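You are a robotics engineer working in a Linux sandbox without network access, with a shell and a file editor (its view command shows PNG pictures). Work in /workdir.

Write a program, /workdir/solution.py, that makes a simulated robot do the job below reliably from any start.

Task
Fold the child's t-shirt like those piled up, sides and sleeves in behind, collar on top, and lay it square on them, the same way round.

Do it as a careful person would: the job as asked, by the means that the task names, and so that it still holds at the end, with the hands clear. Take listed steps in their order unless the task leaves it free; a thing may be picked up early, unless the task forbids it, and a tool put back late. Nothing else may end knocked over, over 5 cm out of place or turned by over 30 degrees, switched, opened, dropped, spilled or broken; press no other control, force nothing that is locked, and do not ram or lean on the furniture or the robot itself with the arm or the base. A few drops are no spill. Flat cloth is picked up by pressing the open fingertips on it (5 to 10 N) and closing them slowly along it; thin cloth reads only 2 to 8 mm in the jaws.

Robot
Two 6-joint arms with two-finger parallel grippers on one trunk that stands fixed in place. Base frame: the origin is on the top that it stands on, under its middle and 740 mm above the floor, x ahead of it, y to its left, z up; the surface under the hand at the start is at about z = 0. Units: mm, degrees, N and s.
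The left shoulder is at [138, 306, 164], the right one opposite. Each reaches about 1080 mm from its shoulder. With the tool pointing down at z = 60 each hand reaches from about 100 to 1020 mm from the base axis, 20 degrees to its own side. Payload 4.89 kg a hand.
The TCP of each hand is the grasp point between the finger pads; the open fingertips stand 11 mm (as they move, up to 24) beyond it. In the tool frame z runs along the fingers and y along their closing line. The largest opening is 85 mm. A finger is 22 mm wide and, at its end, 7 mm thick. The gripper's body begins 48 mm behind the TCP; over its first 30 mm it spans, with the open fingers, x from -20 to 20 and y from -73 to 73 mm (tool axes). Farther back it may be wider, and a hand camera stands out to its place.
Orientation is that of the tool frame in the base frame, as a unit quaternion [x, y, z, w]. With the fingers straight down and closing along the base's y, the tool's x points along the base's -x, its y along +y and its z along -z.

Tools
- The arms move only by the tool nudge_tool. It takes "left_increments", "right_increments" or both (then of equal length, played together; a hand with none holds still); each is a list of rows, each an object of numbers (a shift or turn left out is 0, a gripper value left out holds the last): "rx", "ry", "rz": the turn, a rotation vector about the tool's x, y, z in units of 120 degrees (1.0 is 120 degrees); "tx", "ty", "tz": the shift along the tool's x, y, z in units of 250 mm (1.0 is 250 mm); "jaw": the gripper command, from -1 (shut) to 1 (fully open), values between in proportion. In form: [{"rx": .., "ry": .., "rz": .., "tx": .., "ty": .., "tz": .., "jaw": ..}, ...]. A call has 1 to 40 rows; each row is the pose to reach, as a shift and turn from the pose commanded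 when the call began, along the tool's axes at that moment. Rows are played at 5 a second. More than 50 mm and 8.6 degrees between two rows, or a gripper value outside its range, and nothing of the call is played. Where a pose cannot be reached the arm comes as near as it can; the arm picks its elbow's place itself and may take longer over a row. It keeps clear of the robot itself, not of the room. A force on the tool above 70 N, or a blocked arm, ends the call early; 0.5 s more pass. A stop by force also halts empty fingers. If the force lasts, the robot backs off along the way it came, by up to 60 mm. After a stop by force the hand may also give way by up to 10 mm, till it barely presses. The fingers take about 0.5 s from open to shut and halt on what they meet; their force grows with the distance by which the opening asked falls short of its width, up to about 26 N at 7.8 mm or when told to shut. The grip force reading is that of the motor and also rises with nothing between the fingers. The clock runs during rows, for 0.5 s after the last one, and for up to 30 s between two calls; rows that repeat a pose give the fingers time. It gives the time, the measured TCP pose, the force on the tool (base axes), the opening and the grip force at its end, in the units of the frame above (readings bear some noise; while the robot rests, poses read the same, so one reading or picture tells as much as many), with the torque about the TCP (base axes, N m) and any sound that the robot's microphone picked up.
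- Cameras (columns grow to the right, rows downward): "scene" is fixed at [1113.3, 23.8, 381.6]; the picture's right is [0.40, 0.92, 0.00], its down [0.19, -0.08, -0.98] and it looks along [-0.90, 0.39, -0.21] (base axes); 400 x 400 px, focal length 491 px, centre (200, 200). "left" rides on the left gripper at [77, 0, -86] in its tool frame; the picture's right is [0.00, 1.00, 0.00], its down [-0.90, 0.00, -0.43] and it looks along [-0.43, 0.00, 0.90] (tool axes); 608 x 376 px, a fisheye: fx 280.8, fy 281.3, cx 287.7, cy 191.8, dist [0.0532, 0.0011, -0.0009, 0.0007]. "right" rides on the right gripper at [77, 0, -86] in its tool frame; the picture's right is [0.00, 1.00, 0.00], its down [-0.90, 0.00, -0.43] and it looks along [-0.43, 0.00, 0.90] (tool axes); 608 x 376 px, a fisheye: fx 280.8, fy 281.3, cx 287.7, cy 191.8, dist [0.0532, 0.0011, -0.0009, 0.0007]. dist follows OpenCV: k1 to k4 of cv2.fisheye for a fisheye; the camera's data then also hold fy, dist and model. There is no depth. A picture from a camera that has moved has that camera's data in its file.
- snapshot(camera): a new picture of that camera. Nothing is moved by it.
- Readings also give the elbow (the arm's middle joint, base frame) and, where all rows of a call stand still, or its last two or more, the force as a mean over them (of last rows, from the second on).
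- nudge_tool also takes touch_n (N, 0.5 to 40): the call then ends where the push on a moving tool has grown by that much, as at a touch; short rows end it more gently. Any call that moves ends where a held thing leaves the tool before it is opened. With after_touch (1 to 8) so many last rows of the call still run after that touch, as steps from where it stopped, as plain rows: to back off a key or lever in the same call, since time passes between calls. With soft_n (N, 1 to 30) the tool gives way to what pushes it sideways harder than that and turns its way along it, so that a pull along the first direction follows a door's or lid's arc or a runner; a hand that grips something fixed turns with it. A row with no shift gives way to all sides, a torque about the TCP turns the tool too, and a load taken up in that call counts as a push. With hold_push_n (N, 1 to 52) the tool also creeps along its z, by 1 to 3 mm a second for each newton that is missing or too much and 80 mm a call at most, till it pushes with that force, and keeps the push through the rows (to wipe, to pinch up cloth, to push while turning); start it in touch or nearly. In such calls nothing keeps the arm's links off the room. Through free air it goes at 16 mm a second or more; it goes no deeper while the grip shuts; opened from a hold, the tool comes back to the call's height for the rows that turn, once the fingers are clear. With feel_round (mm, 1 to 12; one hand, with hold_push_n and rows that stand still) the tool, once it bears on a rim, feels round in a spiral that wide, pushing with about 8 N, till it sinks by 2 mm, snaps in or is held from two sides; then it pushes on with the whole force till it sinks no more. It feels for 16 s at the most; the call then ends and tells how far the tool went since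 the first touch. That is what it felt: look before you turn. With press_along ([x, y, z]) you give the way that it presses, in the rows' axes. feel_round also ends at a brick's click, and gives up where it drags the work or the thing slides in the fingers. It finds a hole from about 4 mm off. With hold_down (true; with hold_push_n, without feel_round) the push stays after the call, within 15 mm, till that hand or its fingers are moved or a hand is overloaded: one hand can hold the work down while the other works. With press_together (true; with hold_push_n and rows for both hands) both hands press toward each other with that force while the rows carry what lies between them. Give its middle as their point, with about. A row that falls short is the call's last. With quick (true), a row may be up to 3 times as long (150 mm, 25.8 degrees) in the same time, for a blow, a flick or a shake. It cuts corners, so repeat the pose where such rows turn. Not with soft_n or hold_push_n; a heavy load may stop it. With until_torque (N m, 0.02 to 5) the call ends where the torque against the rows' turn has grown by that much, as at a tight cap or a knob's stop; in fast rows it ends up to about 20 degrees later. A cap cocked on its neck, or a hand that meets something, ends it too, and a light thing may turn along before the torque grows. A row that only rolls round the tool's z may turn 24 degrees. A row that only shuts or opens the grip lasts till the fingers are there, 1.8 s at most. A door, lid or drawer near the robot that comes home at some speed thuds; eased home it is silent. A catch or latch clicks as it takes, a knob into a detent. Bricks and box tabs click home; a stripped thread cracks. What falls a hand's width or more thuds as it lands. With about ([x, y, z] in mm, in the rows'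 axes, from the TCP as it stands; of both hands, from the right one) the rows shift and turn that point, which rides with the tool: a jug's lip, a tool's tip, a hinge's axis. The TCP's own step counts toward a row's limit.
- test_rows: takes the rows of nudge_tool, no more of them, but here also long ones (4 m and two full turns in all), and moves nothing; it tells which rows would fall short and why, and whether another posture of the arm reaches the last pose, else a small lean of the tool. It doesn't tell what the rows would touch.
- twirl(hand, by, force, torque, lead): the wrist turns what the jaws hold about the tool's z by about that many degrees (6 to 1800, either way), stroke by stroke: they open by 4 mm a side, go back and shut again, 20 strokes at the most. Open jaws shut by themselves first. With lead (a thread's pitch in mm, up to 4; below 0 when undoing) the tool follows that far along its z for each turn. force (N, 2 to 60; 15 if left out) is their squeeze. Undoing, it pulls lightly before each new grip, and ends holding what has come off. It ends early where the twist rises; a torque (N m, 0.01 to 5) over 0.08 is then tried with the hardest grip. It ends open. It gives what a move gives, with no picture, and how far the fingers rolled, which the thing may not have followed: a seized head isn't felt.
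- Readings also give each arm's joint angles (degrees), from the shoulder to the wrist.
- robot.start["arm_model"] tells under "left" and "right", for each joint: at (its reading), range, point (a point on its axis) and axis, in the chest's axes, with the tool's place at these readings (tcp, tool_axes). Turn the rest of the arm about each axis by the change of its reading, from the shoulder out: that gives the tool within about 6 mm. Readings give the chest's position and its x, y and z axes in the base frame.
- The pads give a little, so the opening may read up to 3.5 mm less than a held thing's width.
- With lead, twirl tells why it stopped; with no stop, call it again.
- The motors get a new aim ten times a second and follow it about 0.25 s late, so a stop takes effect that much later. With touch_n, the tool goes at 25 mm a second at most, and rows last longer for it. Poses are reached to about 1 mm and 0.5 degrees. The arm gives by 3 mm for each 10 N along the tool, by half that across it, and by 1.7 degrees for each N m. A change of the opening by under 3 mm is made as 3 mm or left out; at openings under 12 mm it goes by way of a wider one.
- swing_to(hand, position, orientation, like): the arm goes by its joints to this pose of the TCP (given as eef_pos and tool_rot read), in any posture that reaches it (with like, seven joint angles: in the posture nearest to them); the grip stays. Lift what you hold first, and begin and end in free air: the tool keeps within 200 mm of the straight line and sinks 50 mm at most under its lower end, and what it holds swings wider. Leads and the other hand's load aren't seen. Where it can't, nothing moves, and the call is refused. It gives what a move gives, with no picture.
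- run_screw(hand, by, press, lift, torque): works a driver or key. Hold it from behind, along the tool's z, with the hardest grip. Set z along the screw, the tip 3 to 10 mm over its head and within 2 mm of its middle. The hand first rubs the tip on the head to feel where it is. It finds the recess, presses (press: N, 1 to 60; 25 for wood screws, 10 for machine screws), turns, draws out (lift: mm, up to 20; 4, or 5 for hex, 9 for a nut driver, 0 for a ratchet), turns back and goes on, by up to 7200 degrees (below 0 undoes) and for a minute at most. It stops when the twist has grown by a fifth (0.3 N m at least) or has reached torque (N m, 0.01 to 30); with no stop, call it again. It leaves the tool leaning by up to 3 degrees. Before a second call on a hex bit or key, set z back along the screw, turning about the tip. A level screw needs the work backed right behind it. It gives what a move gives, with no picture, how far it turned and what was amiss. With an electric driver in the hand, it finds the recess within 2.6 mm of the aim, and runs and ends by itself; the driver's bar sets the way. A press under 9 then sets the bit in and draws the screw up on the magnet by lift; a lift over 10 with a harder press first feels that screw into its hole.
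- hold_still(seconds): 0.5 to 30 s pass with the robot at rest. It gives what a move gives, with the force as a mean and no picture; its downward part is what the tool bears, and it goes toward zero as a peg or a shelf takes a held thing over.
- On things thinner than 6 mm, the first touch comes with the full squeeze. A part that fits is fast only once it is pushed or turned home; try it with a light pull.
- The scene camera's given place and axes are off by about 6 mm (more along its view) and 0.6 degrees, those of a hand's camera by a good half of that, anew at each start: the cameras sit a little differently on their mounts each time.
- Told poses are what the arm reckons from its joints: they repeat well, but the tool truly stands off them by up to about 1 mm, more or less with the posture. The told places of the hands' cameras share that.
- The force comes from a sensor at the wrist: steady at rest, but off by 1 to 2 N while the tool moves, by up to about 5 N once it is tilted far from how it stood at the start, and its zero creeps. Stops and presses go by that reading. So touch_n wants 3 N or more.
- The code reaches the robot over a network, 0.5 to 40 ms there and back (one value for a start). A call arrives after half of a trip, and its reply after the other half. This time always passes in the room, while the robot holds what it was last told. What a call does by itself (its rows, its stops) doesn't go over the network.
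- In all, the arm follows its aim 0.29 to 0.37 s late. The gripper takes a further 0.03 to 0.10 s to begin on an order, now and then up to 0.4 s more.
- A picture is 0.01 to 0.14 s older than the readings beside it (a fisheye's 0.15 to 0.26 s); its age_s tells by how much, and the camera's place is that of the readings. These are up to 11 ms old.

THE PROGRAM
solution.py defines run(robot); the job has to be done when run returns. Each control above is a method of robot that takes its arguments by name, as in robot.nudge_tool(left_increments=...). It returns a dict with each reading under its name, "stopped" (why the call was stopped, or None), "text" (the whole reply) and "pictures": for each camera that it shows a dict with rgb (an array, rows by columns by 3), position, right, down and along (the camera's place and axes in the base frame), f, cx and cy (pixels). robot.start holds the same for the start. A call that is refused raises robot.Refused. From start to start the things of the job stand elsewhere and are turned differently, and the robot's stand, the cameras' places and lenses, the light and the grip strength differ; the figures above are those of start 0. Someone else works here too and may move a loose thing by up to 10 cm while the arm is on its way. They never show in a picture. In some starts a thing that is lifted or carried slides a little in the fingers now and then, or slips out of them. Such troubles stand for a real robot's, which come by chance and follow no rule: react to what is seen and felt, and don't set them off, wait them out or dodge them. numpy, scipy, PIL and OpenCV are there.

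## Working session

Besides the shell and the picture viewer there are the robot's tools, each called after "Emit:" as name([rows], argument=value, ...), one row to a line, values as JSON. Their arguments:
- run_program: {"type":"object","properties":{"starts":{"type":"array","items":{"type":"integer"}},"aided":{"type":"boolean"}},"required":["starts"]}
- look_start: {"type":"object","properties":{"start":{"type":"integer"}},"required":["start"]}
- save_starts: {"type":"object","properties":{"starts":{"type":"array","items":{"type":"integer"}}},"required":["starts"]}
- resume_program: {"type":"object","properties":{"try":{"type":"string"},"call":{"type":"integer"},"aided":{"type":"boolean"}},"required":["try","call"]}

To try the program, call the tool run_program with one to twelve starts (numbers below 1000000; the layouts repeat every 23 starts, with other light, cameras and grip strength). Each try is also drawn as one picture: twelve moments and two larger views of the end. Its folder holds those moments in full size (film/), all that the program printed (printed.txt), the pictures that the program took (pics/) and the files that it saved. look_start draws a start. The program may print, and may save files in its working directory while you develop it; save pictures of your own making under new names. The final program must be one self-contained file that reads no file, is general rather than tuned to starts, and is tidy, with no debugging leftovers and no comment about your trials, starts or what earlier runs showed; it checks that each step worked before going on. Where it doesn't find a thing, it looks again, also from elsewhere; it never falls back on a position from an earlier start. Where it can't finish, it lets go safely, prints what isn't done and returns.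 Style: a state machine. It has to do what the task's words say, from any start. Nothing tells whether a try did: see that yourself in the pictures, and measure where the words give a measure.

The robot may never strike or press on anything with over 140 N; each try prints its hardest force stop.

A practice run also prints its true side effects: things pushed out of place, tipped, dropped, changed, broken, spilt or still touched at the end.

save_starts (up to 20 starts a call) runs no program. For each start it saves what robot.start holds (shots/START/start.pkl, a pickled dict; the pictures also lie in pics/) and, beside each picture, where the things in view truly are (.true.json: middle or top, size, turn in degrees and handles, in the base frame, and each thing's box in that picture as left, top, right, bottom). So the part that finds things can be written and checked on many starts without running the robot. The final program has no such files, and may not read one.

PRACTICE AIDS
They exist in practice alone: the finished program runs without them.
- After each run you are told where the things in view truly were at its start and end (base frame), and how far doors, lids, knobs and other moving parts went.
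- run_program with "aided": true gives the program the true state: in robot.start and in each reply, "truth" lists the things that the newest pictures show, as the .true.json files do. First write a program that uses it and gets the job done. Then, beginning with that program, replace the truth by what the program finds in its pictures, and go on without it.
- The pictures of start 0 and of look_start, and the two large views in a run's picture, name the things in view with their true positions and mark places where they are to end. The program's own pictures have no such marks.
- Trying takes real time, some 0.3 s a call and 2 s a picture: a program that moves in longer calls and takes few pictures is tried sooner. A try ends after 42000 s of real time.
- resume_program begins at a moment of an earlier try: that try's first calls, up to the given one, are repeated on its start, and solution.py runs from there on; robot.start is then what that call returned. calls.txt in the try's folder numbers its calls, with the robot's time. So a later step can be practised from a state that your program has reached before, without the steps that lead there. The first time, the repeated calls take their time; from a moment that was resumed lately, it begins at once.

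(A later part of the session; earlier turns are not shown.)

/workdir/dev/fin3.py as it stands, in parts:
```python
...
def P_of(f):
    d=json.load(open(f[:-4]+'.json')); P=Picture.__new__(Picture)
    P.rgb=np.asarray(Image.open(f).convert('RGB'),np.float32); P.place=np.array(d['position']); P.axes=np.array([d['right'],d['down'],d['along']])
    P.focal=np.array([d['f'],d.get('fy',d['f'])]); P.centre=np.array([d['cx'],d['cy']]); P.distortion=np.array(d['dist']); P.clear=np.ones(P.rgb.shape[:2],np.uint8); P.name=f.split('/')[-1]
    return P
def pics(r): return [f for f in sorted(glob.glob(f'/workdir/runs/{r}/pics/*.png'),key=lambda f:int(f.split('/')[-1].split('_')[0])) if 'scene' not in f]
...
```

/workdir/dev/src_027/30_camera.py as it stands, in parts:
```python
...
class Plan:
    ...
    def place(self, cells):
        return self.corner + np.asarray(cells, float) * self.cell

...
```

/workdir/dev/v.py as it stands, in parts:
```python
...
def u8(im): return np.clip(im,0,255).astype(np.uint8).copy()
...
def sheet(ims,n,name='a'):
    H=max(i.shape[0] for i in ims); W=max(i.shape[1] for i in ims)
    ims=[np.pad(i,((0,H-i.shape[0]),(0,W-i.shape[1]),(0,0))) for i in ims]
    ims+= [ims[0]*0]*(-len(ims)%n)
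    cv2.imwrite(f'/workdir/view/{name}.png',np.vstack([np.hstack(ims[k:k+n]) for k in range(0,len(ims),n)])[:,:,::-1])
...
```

Emit:
run_program(starts=[483,487,488,492,493,496,501,503])

```text
start 483: the program ran to its end; ended at 812 s after 415 calls; force stops 0; side effects: none; picture: runs/029_start483/film.png
truly, at the start (base frame, mm): small t-shirt middle [474.0, 533.0, 32.0], its own corners (two of the hem, then the upper outer ends) [[561.0, 481.0, 6.0], [511.0, 555.0, 2.0], [479.0, 634.0, 3.0], [428.0, 444.0, 1.0]], the middle of its top edge [380.0, 583.0, 9.0], 23% lying open; folded t-shirt middle [708.0, 291.0, 30.0], turned 42.0 degrees; folded t-shirt middle [709.0, 288.0, 10.0], turned 40.0 degrees
truly, at the end (base frame, mm): small t-shirt middle [721.0, 286.0, 54.0], its own corners (two of the hem, then the upper outer ends) [[644.0, 309.0, 51.0], [730.0, 377.0, 50.0], [681.0, 311.0, 46.0], [722.0, 331.0, 56.0]], the middle of its top edge [655.0, 362.0, 42.0], 30% lying open; folded t-shirt middle [708.0, 291.0, 30.0], turned 42.0 degrees; folded t-shirt middle [709.0, 288.0, 10.0], turned 40.0 degrees
[slip tuck_side right row 4/7 at [499. -78. 107.] t=144]
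tuck_side: a held thing left the tool
[slip fold_in_half right row 15/20 at [248.  -4. 234.] t=325]
fold_in_half: a held thing left the tool
[slip stack right row 18/21 at [505. 284. 257.] t=536]
stack: a held thing left the tool
t_down()
    ~~~~~~~~~~~~~~~~~~~^^
  File "solution.py", line 1237, in put_down
    self.release([h for h in HANDS if self.shut[h]])
    ~~~~~~~~~~~~^^^^^^^^^^^^^^^^^^^^^^^^^^^^^^^^^^^^
  File "solution.py", line 1228, in release
    self.play({h: self.aim[h] + np.outer([1, 2, 3, 25, 50], [0, 0, 1, 0, 0, 0]) for h in hands},
    ~~~~~~~~~^^^^^^^^^^^^^^^^^^^^^^^^^^^^^^^^^^^^^^^^^^^^^^^^^^^^^^^^^^^^^^^^^^^^^^^^^^^^^^^^^^^
              dict.fromkeys(hands, PINCH_WIDTH))
              ^^^^^^^^^^^^^^^^^^^^^^^^^^^^^^^^^^
  File "solution.py", line 258, in play
    self.reading = self.robot.nudge_tool(**call, **options)
                   ~~~~~~~~~~~~~~~~~~~~~^^^^^^^^^^^^^^^^^^^
  File "solution.py", line 1694, in nudge_tool
    J = self.job; name = J.state.__name__
                         ^^^^^^^^^^^^^^^^
AttributeError: 'NoneType' object has no attribute '__name__'. Did you mean: '__ne__'?

draw_out ends corner cuffs corner cuffs hem tuck_side recover draw_out ends hem cuffs hem tuck_side tuck_side fold_in_half recover ends corner cuffs cuffs hem tuck_side tuck_side fold_in_half stack recover ends corner cuffs corner cuffs draw_out ends hem tuck_side tuck_side fold_in_half stack check pat_square check

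start 487: the program ran to its end; ended at 567 s after 308 calls; force stops 0; side effects: none; picture: runs/029_start487/film.png
truly, at the start (base frame, mm): small t-shirt middle [485.0, 547.0, 32.0], its own corners (two of the hem, then the upper outer ends) [[577.0, 504.0, 6.0], [519.0, 572.0, 2.0], [479.0, 648.0, 3.0], [448.0, 453.0, 1.0]], the middle of its top edge [386.0, 586.0, 9.0], 23% lying open
truly, at the end (base frame, mm): small t-shirt middle [723.0, 303.0, 53.0], its own corners (two of the hem, then the upper outer ends) [[653.0, 324.0, 65.0], [707.0, 373.0, 56.0], [683.0, 346.0, 46.0], [708.0, 358.0, 59.0]], the middle of its top edge [660.0, 369.0, 43.0], 28% lying open; folded t-shirt middle [718.0, 302.0, 30.0], turned 40.0 degrees; folded t-shirt middle [719.0, 298.0, 10.0], turned 38.0 degrees
[slip draw_out left row 9/14 at [438. 419. 372.] t=19]
draw_out: a held thing left the tool
[slip tuck_side right row 3/7 at [149.  -7.  91.] t=132]
tuck_side: a held thing left the tool
[slip stack left row 20/21 at [655. 425. 258.] t=317]
stack: a held thing left the tool
recover: the arms find no way to their goals
recover: the arms find no way to their goals
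t_down()
    ~~~~~~~~~~~~~~~~~~~^^
  File "solution.py", line 1237, in put_down
    self.release([h for h in HANDS if self.shut[h]])
    ~~~~~~~~~~~~^^^^^^^^^^^^^^^^^^^^^^^^^^^^^^^^^^^^
  File "solution.py", line 1228, in release
    self.play({h: self.aim[h] + np.outer([1, 2, 3, 25, 50], [0, 0, 1, 0, 0, 0]) for h in hands},
    ~~~~~~~~~^^^^^^^^^^^^^^^^^^^^^^^^^^^^^^^^^^^^^^^^^^^^^^^^^^^^^^^^^^^^^^^^^^^^^^^^^^^^^^^^^^^
              dict.fromkeys(hands, PINCH_WIDTH))
              ^^^^^^^^^^^^^^^^^^^^^^^^^^^^^^^^^^
  File "solution.py", line 258, in play
    self.reading = self.robot.nudge_tool(**call, **options)
                   ~~~~~~~~~~~~~~~~~~~~~^^^^^^^^^^^^^^^^^^^
  File "solution.py", line 1694, in nudge_tool
    J = self.job; name = J.state.__name__
                         ^^^^^^^^^^^^^^^^
AttributeError: 'NoneType' object has no attribute '__name__'. Did you mean: '__ne__'?

draw_out recover draw_out ends cuffs hem tuck_side recover draw_out ends corner cuffs hem tuck_side tuck_side fold_in_half stack recover recover recover draw_out ends cuffs hem tuck_side tuck_side fold_in_half stack check pat_square check pat_square check

start 488: the program ran to its end; ended at 705 s after 331 calls; force stops 1, the hardest at 104 N; side effects: none; picture: runs/029_start488/film.png
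truly, at the start (base frame, mm): small t-shirt middle [522.0, -255.0, 32.0], its own corners (two of the hem, then the upper outer ends) [[447.0, -323.0, 6.0], [532.0, -296.0, 2.0], [618.0, -290.0, 3.0], [450.0, -184.0, 1.0]], the middle of its top edge [597.0, -180.0, 9.0], 23% lying open; folded t-shirt middle [330.0, -500.0, 30.0], turned -48.0 degrees; folded t-shirt middle [326.0, -500.0, 10.0], turned -49.0 degrees
truly, at the end (base frame, mm): small t-shirt middle [317.0, -503.0, 54.0], its own corners (two of the hem, then the upper outer ends) [[342.0, -423.0, 52.0], [401.0, -489.0, 49.0], [376.0, -463.0, 49.0], [365.0, -478.0, 54.0]], the middle of its top edge [387.0, -428.0, 42.0], 30% lying open; folded t-shirt middle [330.0, -500.0, 30.0], turned -48.0 degrees; folded t-shirt middle [326.0, -500.0, 10.0], turned -49.0 degrees
[slip draw_out right row 10/12 at [ 400. -240.  427.] t=20]
draw_out: a held thing left the tool
[slip tuck_side right row 4/7 at [ 286. -184.  108.] t=163]
tuck_side: a held thing left the tool
tuck_side: stopped in row 14 (right hand): the force on the tool passed its limit at 104 N (the readings are from after the stop); the commanded pose is now the measured one
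[slip stack right row 20/26 at [ 456. -274.  261.] t=439]
stack: a held thing left the tool
t_down()
    ~~~~~~~~~~~~~~~~~~~^^
  File "solution.py", line 1237, in put_down
    self.release([h for h in HANDS if self.shut[h]])
    ~~~~~~~~~~~~^^^^^^^^^^^^^^^^^^^^^^^^^^^^^^^^^^^^
  File "solution.py", line 1228, in release
    self.play({h: self.aim[h] + np.outer([1, 2, 3, 25, 50], [0, 0, 1, 0, 0, 0]) for h in hands},
    ~~~~~~~~~^^^^^^^^^^^^^^^^^^^^^^^^^^^^^^^^^^^^^^^^^^^^^^^^^^^^^^^^^^^^^^^^^^^^^^^^^^^^^^^^^^^
              dict.fromkeys(hands, PINCH_WIDTH))
              ^^^^^^^^^^^^^^^^^^^^^^^^^^^^^^^^^^
  File "solution.py", line 258, in play
    self.reading = self.robot.nudge_tool(**call, **options)
                   ~~~~~~~~~~~~~~~~~~~~~^^^^^^^^^^^^^^^^^^^
  File "solution.py", line 1694, in nudge_tool
    J = self.job; name = J.state.__name__
                         ^^^^^^^^^^^^^^^^
AttributeError: 'NoneType' object has no attribute '__name__'. Did you mean: '__ne__'?

draw_out recover draw_out ends cuffs cuffs hem tuck_side recover draw_out cuffs hem tuck_side recover corner cuffs cuffs hem tuck_side tuck_side fold_in_half stack recover ends corner cuffs corner cuffs hem tuck_side tuck_side fold_in_half stack check pat_square check

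start 492: the program ran to its end; ended at 771 s after 349 calls; force stops 0; side effects: none; picture: runs/029_start492/film.png
truly, at the start (base frame, mm): small t-shirt middle [602.0, -412.0, 32.0], its own corners (two of the hem, then the upper outer ends) [[556.0, -503.0, 6.0], [626.0, -448.0, 2.0], [703.0, -410.0, 3.0], [509.0, -373.0, 1.0]], the middle of its top edge [644.0, -315.0, 9.0], 23% lying open; folded t-shirt middle [404.0, -604.0, 30.0], turned -44.0 degrees; folded t-shirt middle [401.0, -604.0, 10.0], turned -46.0 degrees
truly, at the end (base frame, mm): small t-shirt middle [405.0, -611.0, 55.0], its own corners (two of the hem, then the upper outer ends) [[459.0, -543.0, 51.0], [478.0, -568.0, 54.0], [428.0, -551.0, 61.0], [463.0, -599.0, 64.0]], the middle of its top edge [472.0, -546.0, 51.0], 26% lying open; folded t-shirt middle [404.0, -604.0, 30.0], turned -44.0 degrees; folded t-shirt middle [401.0, -604.0, 10.0], turned -46.0 degrees
[slip draw_out right row 9/14 at [ 476. -371.  373.] t=20]
draw_out: a held thing left the tool
[slip tuck_side left row 5/7 at [218. -66. 124.] t=247]
tuck_side: a held thing left the tool
[slip stack right row 17/28 at [ 445. -208.  269.] t=454]
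stack: a held thing left the tool
t_down()
    ~~~~~~~~~~~~~~~~~~~^^
  File "solution.py", line 1237, in put_down
    self.release([h for h in HANDS if self.shut[h]])
    ~~~~~~~~~~~~^^^^^^^^^^^^^^^^^^^^^^^^^^^^^^^^^^^^
  File "solution.py", line 1228, in release
    self.play({h: self.aim[h] + np.outer([1, 2, 3, 25, 50], [0, 0, 1, 0, 0, 0]) for h in hands},
    ~~~~~~~~~^^^^^^^^^^^^^^^^^^^^^^^^^^^^^^^^^^^^^^^^^^^^^^^^^^^^^^^^^^^^^^^^^^^^^^^^^^^^^^^^^^^
              dict.fromkeys(hands, PINCH_WIDTH))
              ^^^^^^^^^^^^^^^^^^^^^^^^^^^^^^^^^^
  File "solution.py", line 258, in play
    self.reading = self.robot.nudge_tool(**call, **options)
                   ~~~~~~~~~~~~~~~~~~~~~^^^^^^^^^^^^^^^^^^^
  File "solution.py", line 1694, in nudge_tool
    J = self.job; name = J.state.__name__
                         ^^^^^^^^^^^^^^^^
AttributeError: 'NoneType' object has no attribute '__name__'. Did you mean: '__ne__'?

draw_out recover draw_out ends corner cuffs corner cuffs hem unroll_hem cuffs hem tuck_side recover ends corner cuffs hem tuck_side tuck_side fold_in_half stack recover ends corner cuffs corner cuffs hem hem cuffs tuck_side tuck_side fold_in_half stack check pat_square check

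start 493: the program ran to its end; ended at 753 s after 379 calls; force stops 0; side effects: none; picture: runs/029_start493/film.png
truly, at the start (base frame, mm): small t-shirt middle [468.0, 515.0, 32.0], its own corners (two of the hem, then the upper outer ends) [[541.0, 444.0, 6.0], [509.0, 527.0, 2.0], [497.0, 613.0, 3.0], [403.0, 439.0, 1.0]], the middle of its top edge [389.0, 585.0, 9.0], 23% lying open; folded t-shirt middle [706.0, 284.0, 30.0], turned 55.0 degrees
truly, at the end (base frame, mm): small t-shirt middle [709.0, 287.0, 55.0], its own corners (two of the hem, then the upper outer ends) [[635.0, 298.0, 49.0], [669.0, 354.0, 47.0], [651.0, 313.0, 45.0], [694.0, 349.0, 68.0]], the middle of its top edge [627.0, 340.0, 43.0], 28% lying open; folded t-shirt middle [706.0, 284.0, 30.0], turned 55.0 degrees; folded t-shirt middle [705.0, 279.0, 10.0], turned 53.0 degrees
[slip tuck_side right row 4/7 at [495. -78. 107.] t=117]
tuck_side: a held thing left the tool
[slip fold_in_half right row 9/12 at [246. 154. 236.] t=266]
fold_in_half: a held thing left the tool
spread_by_ends: the arms have no room for the move
[slip stack right row 18/21 at [496. 253. 258.] t=527]
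stack: a held thing left the tool
t_down()
    ~~~~~~~~~~~~~~~~~~~^^
  File "solution.py", line 1237, in put_down
    self.release([h for h in HANDS if self.shut[h]])
    ~~~~~~~~~~~~^^^^^^^^^^^^^^^^^^^^^^^^^^^^^^^^^^^^
  File "solution.py", line 1228, in release
    self.play({h: self.aim[h] + np.outer([1, 2, 3, 25, 50], [0, 0, 1, 0, 0, 0]) for h in hands},
    ~~~~~~~~~^^^^^^^^^^^^^^^^^^^^^^^^^^^^^^^^^^^^^^^^^^^^^^^^^^^^^^^^^^^^^^^^^^^^^^^^^^^^^^^^^^^
              dict.fromkeys(hands, PINCH_WIDTH))
              ^^^^^^^^^^^^^^^^^^^^^^^^^^^^^^^^^^
  File "solution.py", line 258, in play
    self.reading = self.robot.nudge_tool(**call, **options)
                   ~~~~~~~~~~~~~~~~~~~~~^^^^^^^^^^^^^^^^^^^
  File "solution.py", line 1694, in nudge_tool
    J = self.job; name = J.state.__name__
                         ^^^^^^^^^^^^^^^^
AttributeError: 'NoneType' object has no attribute '__name__'. Did you mean: '__ne__'?

draw_out ends corner cuffs hem tuck_side recover draw_out ends corner cuffs hem tuck_side tuck_side fold_in_half recover ends recover draw_out ends corner cuffs cuffs hem tuck_side tuck_side fold_in_half stack recover ends corner cuffs cuffs hem tuck_side tuck_side fold_in_half stack check pat_square check

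start 496: the program ran to its end; ended at 2156 s after 784 calls; force stops 3, the hardest at 88 N; side effects: none; picture: runs/029_start496/film.png
truly, at the start (base frame, mm): small t-shirt middle [208.0, 184.0, 32.0], its own corners (two of the hem, then the upper outer ends) [[297.0, 136.0, 6.0], [244.0, 207.0, 2.0], [208.0, 286.0, 3.0], [166.0, 92.0, 1.0]], the middle of its top edge [112.0, 229.0, 9.0], 23% lying open; folded t-shirt middle [420.0, 58.0, 30.0], turned 47.0 degrees; folded t-shirt middle [420.0, 55.0, 10.0], turned 46.0 degrees
truly, at the end (base frame, mm): small t-shirt middle [427.0, 64.0, 53.0], its own corners (two of the hem, then the upper outer ends) [[344.0, 101.0, 46.0], [425.0, 144.0, 51.0], [377.0, 88.0, 46.0], [410.0, 123.0, 62.0]], the middle of its top edge [367.0, 147.0, 42.0], 31% lying open; folded t-shirt middle [430.0, 77.0, 30.0], turned 38.0 degrees; folded t-shirt middle [436.0, 58.0, 10.0], turned 36.0 degrees
find no way to their goals
recover: the arms find no way to their goals
spread_by_hem: the arms have no room for the move
spread_by_corner: the arms have no room for the move
draw_out: the arms have no room for the move
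tuck_side: the arms have no room for the move
[slip fold_in_half left row 8/12 at [ 368. -256.  233.] t=880]
fold_in_half: a held thing left the tool
examine: the arms find no way to their goals
[slip stack right row 15/18 at [252.  70. 268.] t=1318]
stack: a held thing left the tool
spread_by_corner: stopped in row 14 (right hand): the force on the tool passed its limit at 83 N (the readings are from after the stop); the commanded pose is now the measured one
spread_by_corner: stopped in row 13 (right hand): the force on the tool passed its limit at 88 N (the readings are from after the stop); the commanded pose is now the measured one
spread_by_corner: stopped in row 9 (right hand): the force on the tool passed its limit at 71 N (the readings are from after the stop); the commanded pose is now the measured one
t_down()
    ~~~~~~~~~~~~~~~~~~~^^
  File "solution.py", line 1237, in put_down
    self.release([h for h in HANDS if self.shut[h]])
    ~~~~~~~~~~~~^^^^^^^^^^^^^^^^^^^^^^^^^^^^^^^^^^^^
  File "solution.py", line 1228, in release
    self.play({h: self.aim[h] + np.outer([1, 2, 3, 25, 50], [0, 0, 1, 0, 0, 0]) for h in hands},
    ~~~~~~~~~^^^^^^^^^^^^^^^^^^^^^^^^^^^^^^^^^^^^^^^^^^^^^^^^^^^^^^^^^^^^^^^^^^^^^^^^^^^^^^^^^^^
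              dict.fromkeys(hands, PINCH_WIDTH))
              ^^^^^^^^^^^^^^^^^^^^^^^^^^^^^^^^^^
  File "solution.py", line 258, in play
    self.reading = self.robot.nudge_tool(**call, **options)
                   ~~~~~~~~~~~~~~~~~~~~~^^^^^^^^^^^^^^^^^^^
  File "solution.py", line 1694, in nudge_tool
    J = self.job; name = J.state.__name__
                         ^^^^^^^^^^^^^^^^
AttributeError: 'NoneType' object has no attribute '__name__'. Did you mean: '__ne__'?

draw_out ends cuffs hem recover ends corner cuffs hem recover recover recover draw_out ends hem recover corner cuffs recover draw_out recover draw_out ends corner cuffs hem cuffs tuck_side recover hem tuck_side tuck_side fold_in_half recover ends corner cuffs recover hem unroll_hem hem hem cuffs tuck_side tuck_side fold_in_half stack recover ends hem corner cuffs recover corner cuffs recover corner cuffs recover draw_out ends corner cuffs corner cuffs draw_out ends corner cuffs hem cuffs tuck_side tuck_side fold_in_half stack check pat_square check

start 501: the program ran to its end; ended at 921 s after 438 calls; force stops 0; side effects: none; picture: runs/029_start501/film.png
truly, at the start (base frame, mm): small t-shirt middle [535.0, -257.0, 32.0], its own corners (two of the hem, then the upper outer ends) [[457.0, -321.0, 6.0], [544.0, -299.0, 2.0], [629.0, -296.0, 3.0], [467.0, -183.0, 1.0]], the middle of its top edge [613.0, -185.0, 9.0], 23% lying open; folded t-shirt middle [294.0, -487.0, 30.0], turned -42.0 degrees; folded t-shirt middle [290.0, -487.0, 10.0], turned -43.0 degrees
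truly, at the end (base frame, mm): small t-shirt middle [290.0, -488.0, 53.0], its own corners (two of the hem, then the upper outer ends) [[299.0, -385.0, 49.0], [364.0, -450.0, 49.0], [312.0, -442.0, 55.0], [341.0, -480.0, 60.0]], the middle of its top edge [346.0, -406.0, 44.0], 28% lying open; folded t-shirt middle [294.0, -487.0, 30.0], turned -42.0 degrees; folded t-shirt middle [290.0, -487.0, 10.0], turned -43.0 degrees
[slip tuck_side left row 5/7 at [213. -82. 129.] t=116]
tuck_side: a held thing left the tool
[slip fold_in_half left row 13/15 at [306. 114. 231.] t=282]
fold_in_half: a held thing left the tool
[slip stack right row 13/24 at [404. -79. 246.] t=566]
stack: a held thing left the tool
t_down()
    ~~~~~~~~~~~~~~~~~~~^^
  File "solution.py", line 1237, in put_down
    self.release([h for h in HANDS if self.shut[h]])
    ~~~~~~~~~~~~^^^^^^^^^^^^^^^^^^^^^^^^^^^^^^^^^^^^
  File "solution.py", line 1228, in release
    self.play({h: self.aim[h] + np.outer([1, 2, 3, 25, 50], [0, 0, 1, 0, 0, 0]) for h in hands},
    ~~~~~~~~~^^^^^^^^^^^^^^^^^^^^^^^^^^^^^^^^^^^^^^^^^^^^^^^^^^^^^^^^^^^^^^^^^^^^^^^^^^^^^^^^^^^
              dict.fromkeys(hands, PINCH_WIDTH))
              ^^^^^^^^^^^^^^^^^^^^^^^^^^^^^^^^^^
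  File "solution.py", line 258, in play
    self.reading = self.robot.nudge_tool(**call, **options)
                   ~~~~~~~~~~~~~~~~~~~~~^^^^^^^^^^^^^^^^^^^
  File "solution.py", line 1694, in nudge_tool
    J = self.job; name = J.state.__name__
                         ^^^^^^^^^^^^^^^^
AttributeError: 'NoneType' object has no attribute '__name__'. Did you mean: '__ne__'?

draw_out ends cuffs hem tuck_side recover ends corner cuffs hem tuck_side tuck_side fold_in_half recover ends corner draw_out ends corner cuffs corner cuffs hem tuck_side tuck_side fold_in_half stack recover ends corner cuffs corner cuffs draw_out ends corner cuffs cuffs hem tuck_side tuck_side fold_in_half stack check pat_square check

start 503: the program ran to its end; ended at 834 s after 385 calls; force stops 0; side effects: none; picture: runs/029_start503/film.png
truly, at the start (base frame, mm): small t-shirt middle [571.0, -426.0, 32.0], its own corners (two of the hem, then the upper outer ends) [[528.0, -518.0, 6.0], [597.0, -460.0, 2.0], [673.0, -421.0, 3.0], [478.0, -389.0, 1.0]], the middle of its top edge [612.0, -328.0, 9.0], 23% lying open; folded t-shirt middle [400.0, -600.0, 30.0], turned -49.0 degrees; folded t-shirt middle [396.0, -601.0, 10.0], turned -50.0 degrees
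truly, at the end (base frame, mm): small t-shirt middle [393.0, -614.0, 54.0], its own corners (two of the hem, then the upper outer ends) [[428.0, -570.0, 49.0], [472.0, -593.0, 47.0], [436.0, -560.0, 63.0], [449.0, -624.0, 57.0]], the middle of its top edge [469.0, -543.0, 47.0], 27% lying open; folded t-shirt middle [399.0, -600.0, 30.0], turned -49.0 degrees; folded t-shirt middle [396.0, -601.0, 10.0], turned -50.0 degrees
[slip spread_by_hem right row 7/14 at [ 231. -184.  265.] t=92]
spread_by_hem: a held thing left the tool
[slip tuck_side left row 6/7 at [216. -84. 146.] t=204]
tuck_side: a held thing left the tool
[slip stack right row 15/28 at [ 440. -152.  251.] t=497]
stack: a held thing left the tool
t_down()
    ~~~~~~~~~~~~~~~~~~~^^
  File "solution.py", line 1237, in put_down
    self.release([h for h in HANDS if self.shut[h]])
    ~~~~~~~~~~~~^^^^^^^^^^^^^^^^^^^^^^^^^^^^^^^^^^^^
  File "solution.py", line 1228, in release
    self.play({h: self.aim[h] + np.outer([1, 2, 3, 25, 50], [0, 0, 1, 0, 0, 0]) for h in hands},
    ~~~~~~~~~^^^^^^^^^^^^^^^^^^^^^^^^^^^^^^^^^^^^^^^^^^^^^^^^^^^^^^^^^^^^^^^^^^^^^^^^^^^^^^^^^^^
              dict.fromkeys(hands, PINCH_WIDTH))
              ^^^^^^^^^^^^^^^^^^^^^^^^^^^^^^^^^^
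  File "solution.py", line 258, in play
    self.reading = self.robot.nudge_tool(**call, **options)
                   ~~~~~~~~~~~~~~~~~~~~~^^^^^^^^^^^^^^^^^^^
  File "solution.py", line 1694, in nudge_tool
    J = self.job; name = J.state.__name__
                         ^^^^^^^^^^^^^^^^
AttributeError: 'NoneType' object has no attribute '__name__'. Did you mean: '__ne__'?

draw_out ends corner cuffs hem recover ends corner cuffs hem tuck_side recover ends hem corner cuffs hem hem tuck_side tuck_again tuck_side fold_in_half stack recover ends corner draw_out ends corner cuffs corner cuffs cuffs hem tuck_side tuck_side fold_in_half stack check pat_square check
```

```bash
cd /workdir; cp dev/solution_027.py solution.py; md5sum solution.py
```

```text
b4d283ed821dfe6190b55f9acd4e11aa  solution.py
```

```bash
cd /workdir; head -c 1500 runs/029_start488/calls.txt; echo; grep -n -i "stopped\|limit" runs/029_start488/calls.txt runs/029_start496/calls.txt | cut -c1-300; head -12 runs/029_start496/printed.txt | cut -c1-200; grep -l "passed its limit" runs/*/printed.txt; grep -h "passed its limit" runs/*/printed.txt | cut -c1-120
```

```text
1 0.1 s test_rows
2 2.9 s nudge_tool
3 2.9 s snapshot
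4 2.9 s snapshot
5 6.0 s test_rows
6 8.2 s nudge_tool
7 8.2 s snapshot
8 8.8 s test_rows
9 8.8 s test_rows
10 11.0 s nudge_tool
11 11.0 s snapshot
12 14.4 s nudge_tool
13 19.8 s nudge_tool
14 21.4 s nudge_tool
15 21.4 s test_rows
16 22.6 s nudge_tool
17 22.6 s snapshot
18 22.8 s test_rows
19 24.2 s nudge_tool
20 24.2 s snapshot
21 24.7 s test_rows
22 24.7 s test_rows
23 30.0 s nudge_tool
24 30.0 s snapshot
25 34.9 s nudge_tool
26 39.6 s nudge_tool
27 43.4 s nudge_tool
28 45.6 s nudge_tool
29 45.6 s test_rows
30 50.2 s nudge_tool
31 50.2 s snapshot
32 51.3 s test_rows
33 51.3 s test_rows
34 54.7 s nudge_tool
35 54.7 s snapshot
36 58.2 s nudge_tool
37 62.3 s nudge_tool
38 64.7 s nudge_tool
39 68.5 s nudge_tool
40 71.5 s nudge_tool
41 71.5 s test_rows
42 75.2 s nudge_tool
43 75.2 s snapshot
44 78.2 s test_rows
45 78.2 s test_rows
46 82.0 s nudge_tool
47 82.0 s snapshot
48 85.5 s nudge_tool
49 88.3 s nudge_tool
50 90.2 s nudge_tool
51 94.2 s nudge_tool
52 96.3 s nudge_tool
53 96.3 s test_rows
54 101.2 s nudge_tool
55 101.2 s snapshot
56 103.5 s test_rows
57 103.5 s test_rows
58 106.1 s nudge_tool
59 106.1 s snapshot
60 109.5 s nudge_tool
61 113.4 s nudge_tool
62 115.4 s nudge_tool
63 119.2 s nudge_tool
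64 122.3 s nudge_tool
65 122.3 s test_rows
66 125.7 s nudge_tool
67 125.7 s snapshot
68 126.8 s test_rows
69 128.7 s test_rows
70 128.7 s test_rows
71 132.3 s nudge_tool
72 132.3 s snapshot
73 135.8 s nudge_tool
74 139.5 s nudge
[slip spread_by_hem right row 12/17 at [ 271. -293.  353.] t=156]
spread_by_hem: a held thing left the tool
spread_by_hem: the left hand fell short
recover: the arms find no way to their goals
recover: the arms find no way to their goals
spread_by_hem: the arms have no room for the move
spread_by_corner: the arms have no room for the move
draw_out: the arms have no room for the move
tuck_side: the arms have no room for the move
[slip fold_in_half left row 8/12 at [ 368. -256.  233.] t=880]
fold_in_half: a held thing left the tool
examine: the arms find no way to their goals
runs/016_start172/printed.txt
runs/019_start235/printed.txt
runs/020_start253/printed.txt
runs/021_start295/printed.txt
runs/029_start488/printed.txt
runs/029_start496/printed.txt
draw_out: stopped in row 14 (right hand): the force on the tool passed its limit at 82 N (the readings are from after th
tuck_again: stopped in row 14 (right hand): the force on the tool passed its limit at 86 N (the readings are from after 
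turn: stopped in row 13 (right hand): the force on the tool passed its limit at 81 N (the readings are from after the st
tuck_side: stopped in row 14 (right hand): the force on the tool passed its limit at 92 N (the readings are from after t
tuck_side: stopped in row 14 (right hand): the force on the tool passed its limit at 104 N (the readings are from after 
spread_by_corner: stopped in row 14 (right hand): the force on the tool passed its limit at 83 N (the readings are from 
spread_by_corner: stopped in row 13 (right hand): the force on the tool passed its limit at 88 N (the readings are from 
spread_by_corner: stopped in row 9 (right hand): the force on the tool passed its limit at 71 N (the readings are from a
```

```bash
cd /workdir/dev; rm -f ../view/a.png; OMP_NUM_THREADS=1 python fin3.py 029 483 487 488 492 493 496 501 503
```

```text
483 pile [707. 293.] 131 pats 1 beyond (l,b,r,t) [-2, 6, 8, -7] size [188. 200.] base 167 kite 2 exc 3 lack 8 turn -1
487 pile [718. 304.] 129 pats 2 beyond (l,b,r,t) [-2, 0, 14, -3] size [194. 198.] base 166 kite -5 exc 6 lack 10 turn -2
488 pile [ 329. -496.] 42 pats 1 beyond (l,b,r,t) [7, 6, -1, -3] size [189. 204.] base 168 kite -4 exc 5 lack 5 turn -1
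492 pile [ 411. -610.] 46 pats 1 beyond (l,b,r,t) [-4, -5, -1, -1] size [177. 195.] base 160 kite 1 exc 2 lack 6 turn -1
493 pile [703. 286.] 144 pats 1 beyond (l,b,r,t) [-3, 1, 2, 2] size [182. 204.] base 155 kite 1 exc 9 lack 9 turn 0
496 pile [423.  69.] 127 pats 1 beyond (l,b,r,t) [16, 5, -6, 3] size [193. 209.] base 167 kite 3 exc 11 lack 5 turn -1
501 pile [ 292. -486.] 48 pats 1 beyond (l,b,r,t) [2, 1, -6, 4] size [177. 206.] base 164 kite -4 exc 4 lack 5 turn 3
503 pile [ 400. -602.] 41 pats 1 beyond (l,b,r,t) [-5, 7, 0, -6] size [177. 202.] base 155 kite -0 exc 6 lack 7 turn -1
```

View /workdir/view/a.png

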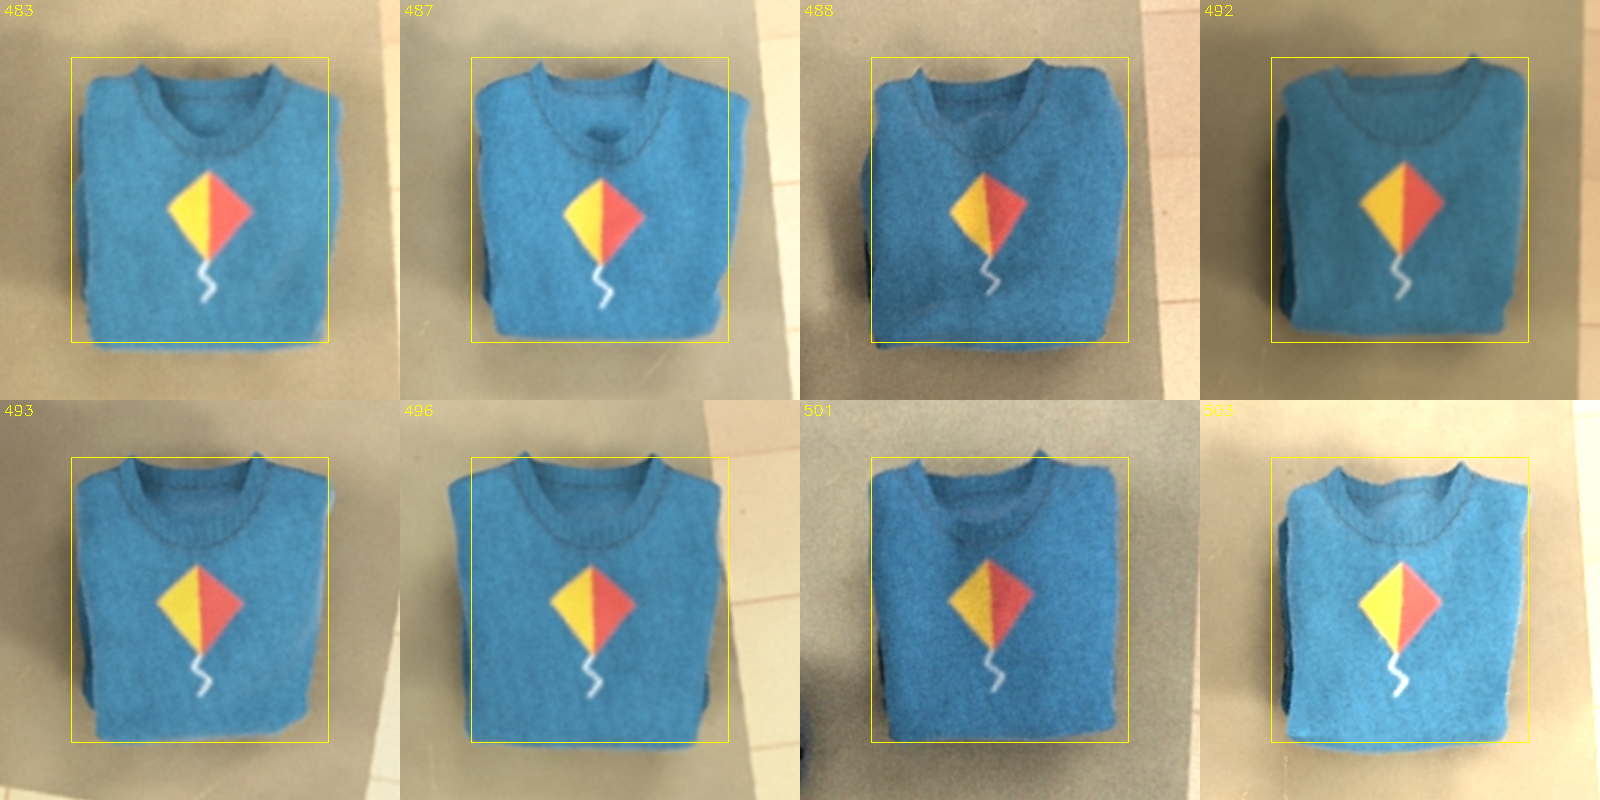

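```bash
cd /workdir/dev; cat > t51.py <<'EOF'
from fin3 import *
import os
ims=[]
for r in ('029_start488','029_start496','021_start295'):
    C=[l.split() for l in open(f'/workdir/runs/{r}/calls.txt')]; C=[(int(c[0]),float(c[1]),c[3]) for c in C]
    for k in range(2,len(C)-4):
        if [c[2] for c in C[k-2:k+2]]==['test_rows','nudge_tool','snapshot','nudge_tool']:
            n=0
            while C[k+1+n][2]=='nudge_tool': n+=1
            if n<=3 and C[k+1][1]-C[k][1]>2.4 and C[k+2][1]-C[k+1][1]<2.2 and C[k+2][2]=='nudge_tool':
                f=glob.glob(f'/workdir/runs/{r}/pics/{C[k][0]:03d}_*.png'); P=P_of(f[0])
                print(r,C[k],[round(C[k+1+j][1]-C[k+j][1],1) for j in range(n)],P.name,P.place.round())
                im=u8(P.rgb*1.2); cv2.putText(im,f'{r[9:]} {P.name}',(3,15),0,.5,(255,255,0)); ims.append(im)
sheet(ims,3)
EOF
rm -f ../view/a.png; OMP_NUM_THREADS=1 python t51.py
```

```text
Traceback (most recent call last):
  File "/workdir/dev/t51.py", line 11, in <module>
    f=glob.glob(f'/workdir/runs/{r}/pics/{C[k][0]:03d}_*.png'); P=P_of(f[0])
                                                                       ~^^^
IndexError: list index out of range
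```

View /workdir/view/a.png

```text
The path /workdir/view/a.png does not exist. Please provide a valid path.
```

```bash
cd /workdir; ls runs/029_start488/pics/*.png | xargs -n1 basename | tr '\n' ' '; echo; sed -n 76,135p runs/029_start488/calls.txt | awk '{printf "%s:%s:%s ",$1,$2,substr($4,1,4)}'; echo; ls runs/029_start496/pics/*.png | wc -l;  ls runs/029_start496/pics/*.png | tail -3; awk '$2>1318 && $2<1620{printf "%s:%s:%s ",$1,$2,substr($4,1,4)}' runs/029_start496/calls.txt
```

```text
000_left.png 000_right.png 000_scene.png 003_left.png 004_right.png 008_right.png 013_right.png 020_right.png 023_right.png 028_left.png 037_right.png 042_left.png 053_left.png 058_left.png 069_right.png 073_left.png 084_right.png 090_left.png 100_right.png 104_left.png 112_right.png 116_right.png 124_right.png 129_left.png 139_right.png 144_left.png 153_right.png 158_left.png 163_right.png 168_left.png 177_right.png 182_left.png 191_right.png 195_left.png 204_right.png 208_left.png 216_right.png 220_left.png 228_right.png 233_left.png 241_left.png 244_right.png 248_left.png 264_right.png 267_right.png 271_left.png 280_left.png 284_left.png 293_right.png 297_left.png 306_right.png 310_left.png 318_right.png 322_left.png 330_right.png 334_left.png 341_right.png 346_left.png 354_left.png 357_right.png 362_left.png 370_right.png 377_right.png 
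76:146.1:nudg 77:149.1:nudg 78:149.2:test 79:152.7:nudg 80:152.7:snap 81:152.8:test 82:152.8:test 83:155.7:nudg 84:155.7:snap 85:159.1:nudg 86:163.0:nudg 87:164.6:nudg 88:164.6:test 89:167.8:nudg 90:167.8:snap 91:168.3:test 92:168.3:test 93:170.7:nudg 94:170.7:snap 95:174.3:nudg 96:177.9:nudg 97:181.7:nudg 98:183.9:nudg 99:183.9:test 100:186.9:nudg 101:186.9:snap 102:189.3:test 103:189.3:test 104:192.8:nudg 105:192.8:snap 106:196.2:nudg 107:200.5:nudg 108:203.1:nudg 109:207.7:nudg 110:209.9:nudg 111:209.9:test 112:213.9:nudg 113:213.9:snap 114:215.2:test 115:216.2:test 116:216.2:test 117:219.2:nudg 118:219.2:snap 119:222.8:nudg 120:226.6:nudg 121:228.1:nudg 122:232.3:nudg 123:234.5:nudg 124:234.6:test 125:238.2:nudg 126:238.2:snap 127:238.4:test 128:238.4:test 129:241.2:nudg 130:241.2:snap 131:244.5:nudg 132:246.1:nudg 133:246.1:test 134:249.9:nudg 135:249.9:snap 
142
runs/029_start496/pics/831_left.png
runs/029_start496/pics/838_left.png
runs/029_start496/pics/845_left.png
530:1319.3:nudg 531:1319.4:test 532:1320.7:nudg 533:1320.7:test 534:1324.0:nudg 535:1324.0:test 536:1328.5:nudg 537:1329.1:test 538:1329.2:test 539:1334.0:nudg 540:1337.9:nudg 541:1340.2:nudg 542:1340.2:test 543:1345.5:nudg 544:1345.5:snap 545:1345.6:test 546:1346.9:nudg 547:1346.9:snap 548:1348.3:test 549:1348.4:test 550:1352.7:nudg 551:1352.7:snap 552:1356.8:nudg 553:1360.6:nudg 554:1362.9:nudg 555:1366.8:nudg 556:1369.1:nudg 557:1369.1:test 558:1373.3:nudg 559:1373.3:snap 560:1376.1:test 561:1391.6:test 562:1391.6:test 563:1397.2:nudg 564:1397.2:snap 565:1402.3:nudg 566:1406.0:nudg 567:1407.7:nudg 568:1412.1:nudg 569:1414.4:nudg 570:1414.5:test 571:1419.0:nudg 572:1419.0:snap 573:1428.5:test 574:1436.4:test 575:1455.6:test 576:1465.3:test 577:1473.4:test 578:1477.6:nudg 579:1477.6:snap 580:1480.9:nudg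 581:1482.6:nudg 582:1482.6:test 583:1487.2:nudg 584:1487.2:snap 585:1495.9:test 586:1502.1:test 587:1509.9:test 588:1531.7:test 589:1541.2:test 590:1544.8:nudg 591:1544.8:snap 592:1547.7:nudg 593:1549.4:nudg 594:1549.4:test 595:1553.2:nudg 596:1553.2:snap 597:1571.8:test 598:1583.4:test 599:1599.3:test 600:1602.9:nudg 601:1602.9:snap 602:1605.1:nudg 603:1606.8:nudg 604:1606.8:test 605:1610.7:nudg 606:1610.8:snap 607:1611.5:test 608:1611.5:test 609:1614.1:nudg 610:1614.1:snap 611:1617.7:nudg 
```

```bash
cd /workdir/dev; cat > t51.py <<'EOF'
from fin3 import *
ims=[]
for r,calls in (('029_start488',(126,130,135)),('029_start496',(572,579,591,596,601,606))):
    C=[l.split() for l in open(f'/workdir/runs/{r}/calls.txt')]; snaps=[int(c[0]) for c in C if c[3]=='snapshot']
    fs=[f for f in pics(r) if '/000_' not in f]
    for c in calls:
        P=P_of(fs[snaps.index(c)]); A=P.axes; z=0.9025*A[2]-0.4307*A[1]; x=-0.9025*A[1]-0.4307*A[2]; tcp=P.place-77*x+86*z
        print(r,c,P.name,'tcp',tcp.round(),'z',z.round(2),'y',A[0].round(2))
        im=u8(P.rgb*1.1); cv2.putText(im,f'{r[9:]} {c} {P.name}',(3,15),0,.5,(255,255,0)); ims.append(cv2.resize(im,None,fx=.85,fy=.85,interpolation=cv2.INTER_AREA))
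sheet(ims,3)
EOF
rm -f ../view/a.png; OMP_NUM_THREADS=1 python t51.py
```

```text
029_start488 126 153_right.png tcp [378. -70. 501.] z [-0.17 -0.   -0.99] y [ 0.01  1.   -0.01]
029_start488 130 158_left.png tcp [448. 108. 154.] z [-0.  0. -1.] y [-0.7   0.71  0.  ]
029_start488 135 163_right.png tcp [373. -62. 502.] z [-0.18 -0.   -0.98] y [-0.  1. -0.]
029_start496 572 625_right.png tcp [ 202. -152.  500.] z [-0.17 -0.01 -0.99] y [ 0.    1.   -0.01]
029_start496 579 633_left.png tcp [254.  16. 152.] z [ 0.01  0.01 -1.  ] y [0.55 0.84 0.01]
029_start496 591 646_left.png tcp [212.  33. 152.] z [ 0.  0. -1.] y [0.73 0.68 0.  ]
029_start496 596 651_right.png tcp [ 139. -122.  500.] z [-0.17 -0.   -0.99] y [-0.  1. -0.]
029_start496 601 657_left.png tcp [321. -19. 152.] z [ 0.    0.01 -1.  ] y [0.8  0.59 0.  ]
029_start496 606 662_right.png tcp [ 137. -124.  502.] z [-0.17 -0.   -0.99] y [-0.  1. -0.]
```

View /workdir/view/a.png

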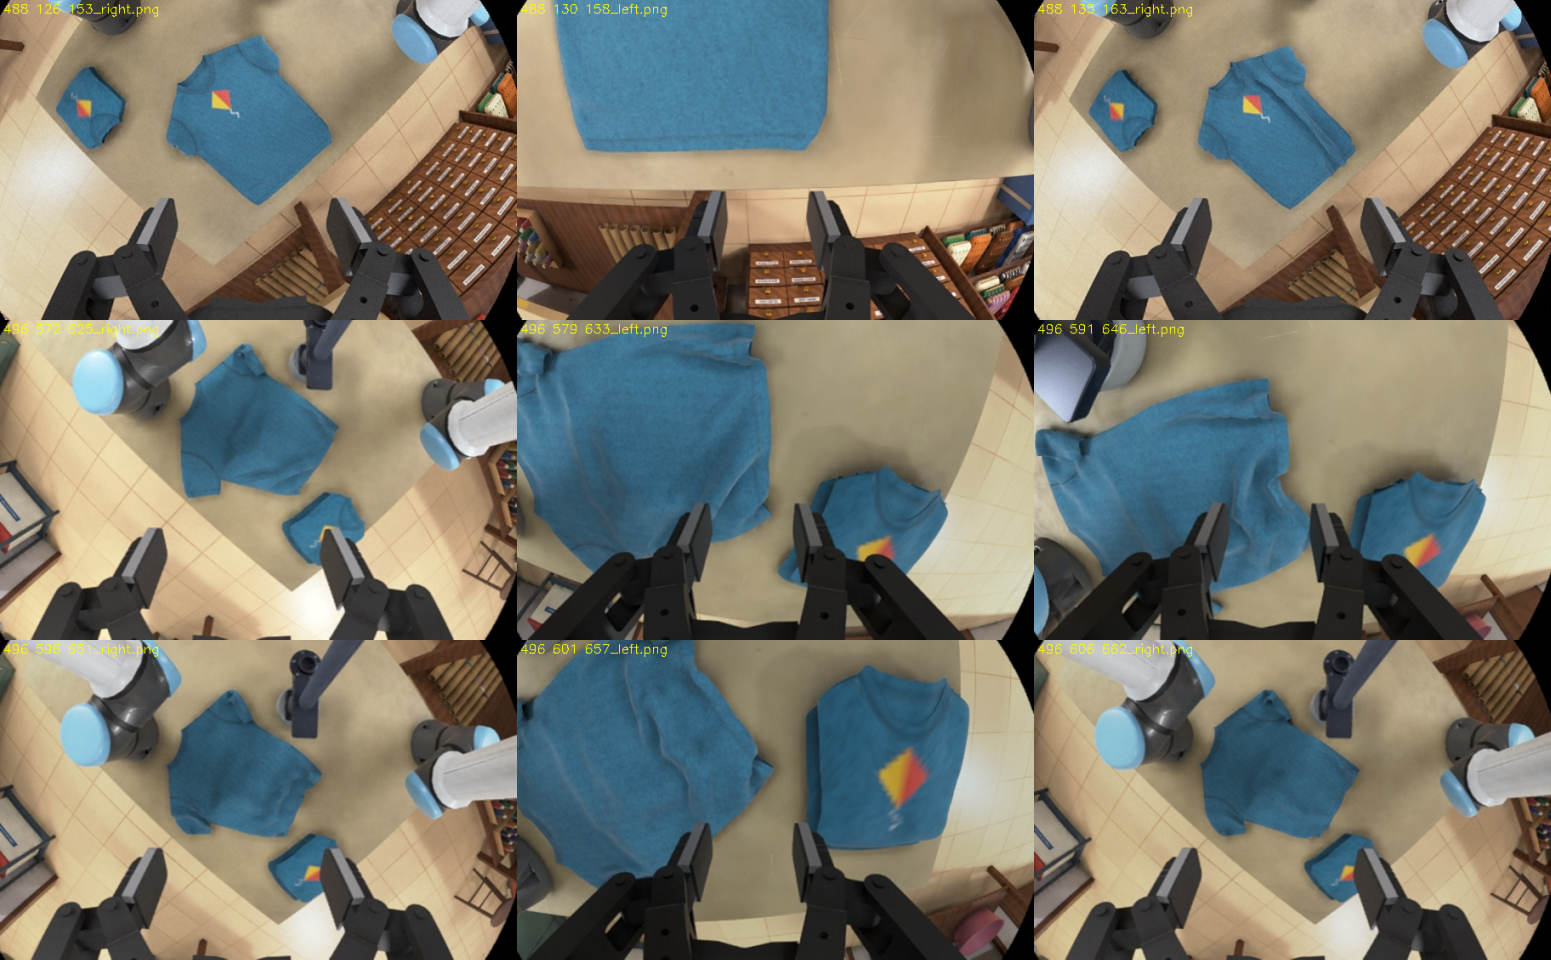

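```bash
cd /workdir; md5sum solution.py dev/solution_027.py; grep -c "Faulty\|traceback\|pickle\|open(" solution.py; grep -n "print(" solution.py
```

```text
b4d283ed821dfe6190b55f9acd4e11aa  solution.py
b4d283ed821dfe6190b55f9acd4e11aa  dev/solution_027.py
0
1266:                print("%s: %s" % (self.state.__name__, setback))
1274:        print("not done: " + self.missing if self.missing else "done: the shirt lies folded on the pile")
```

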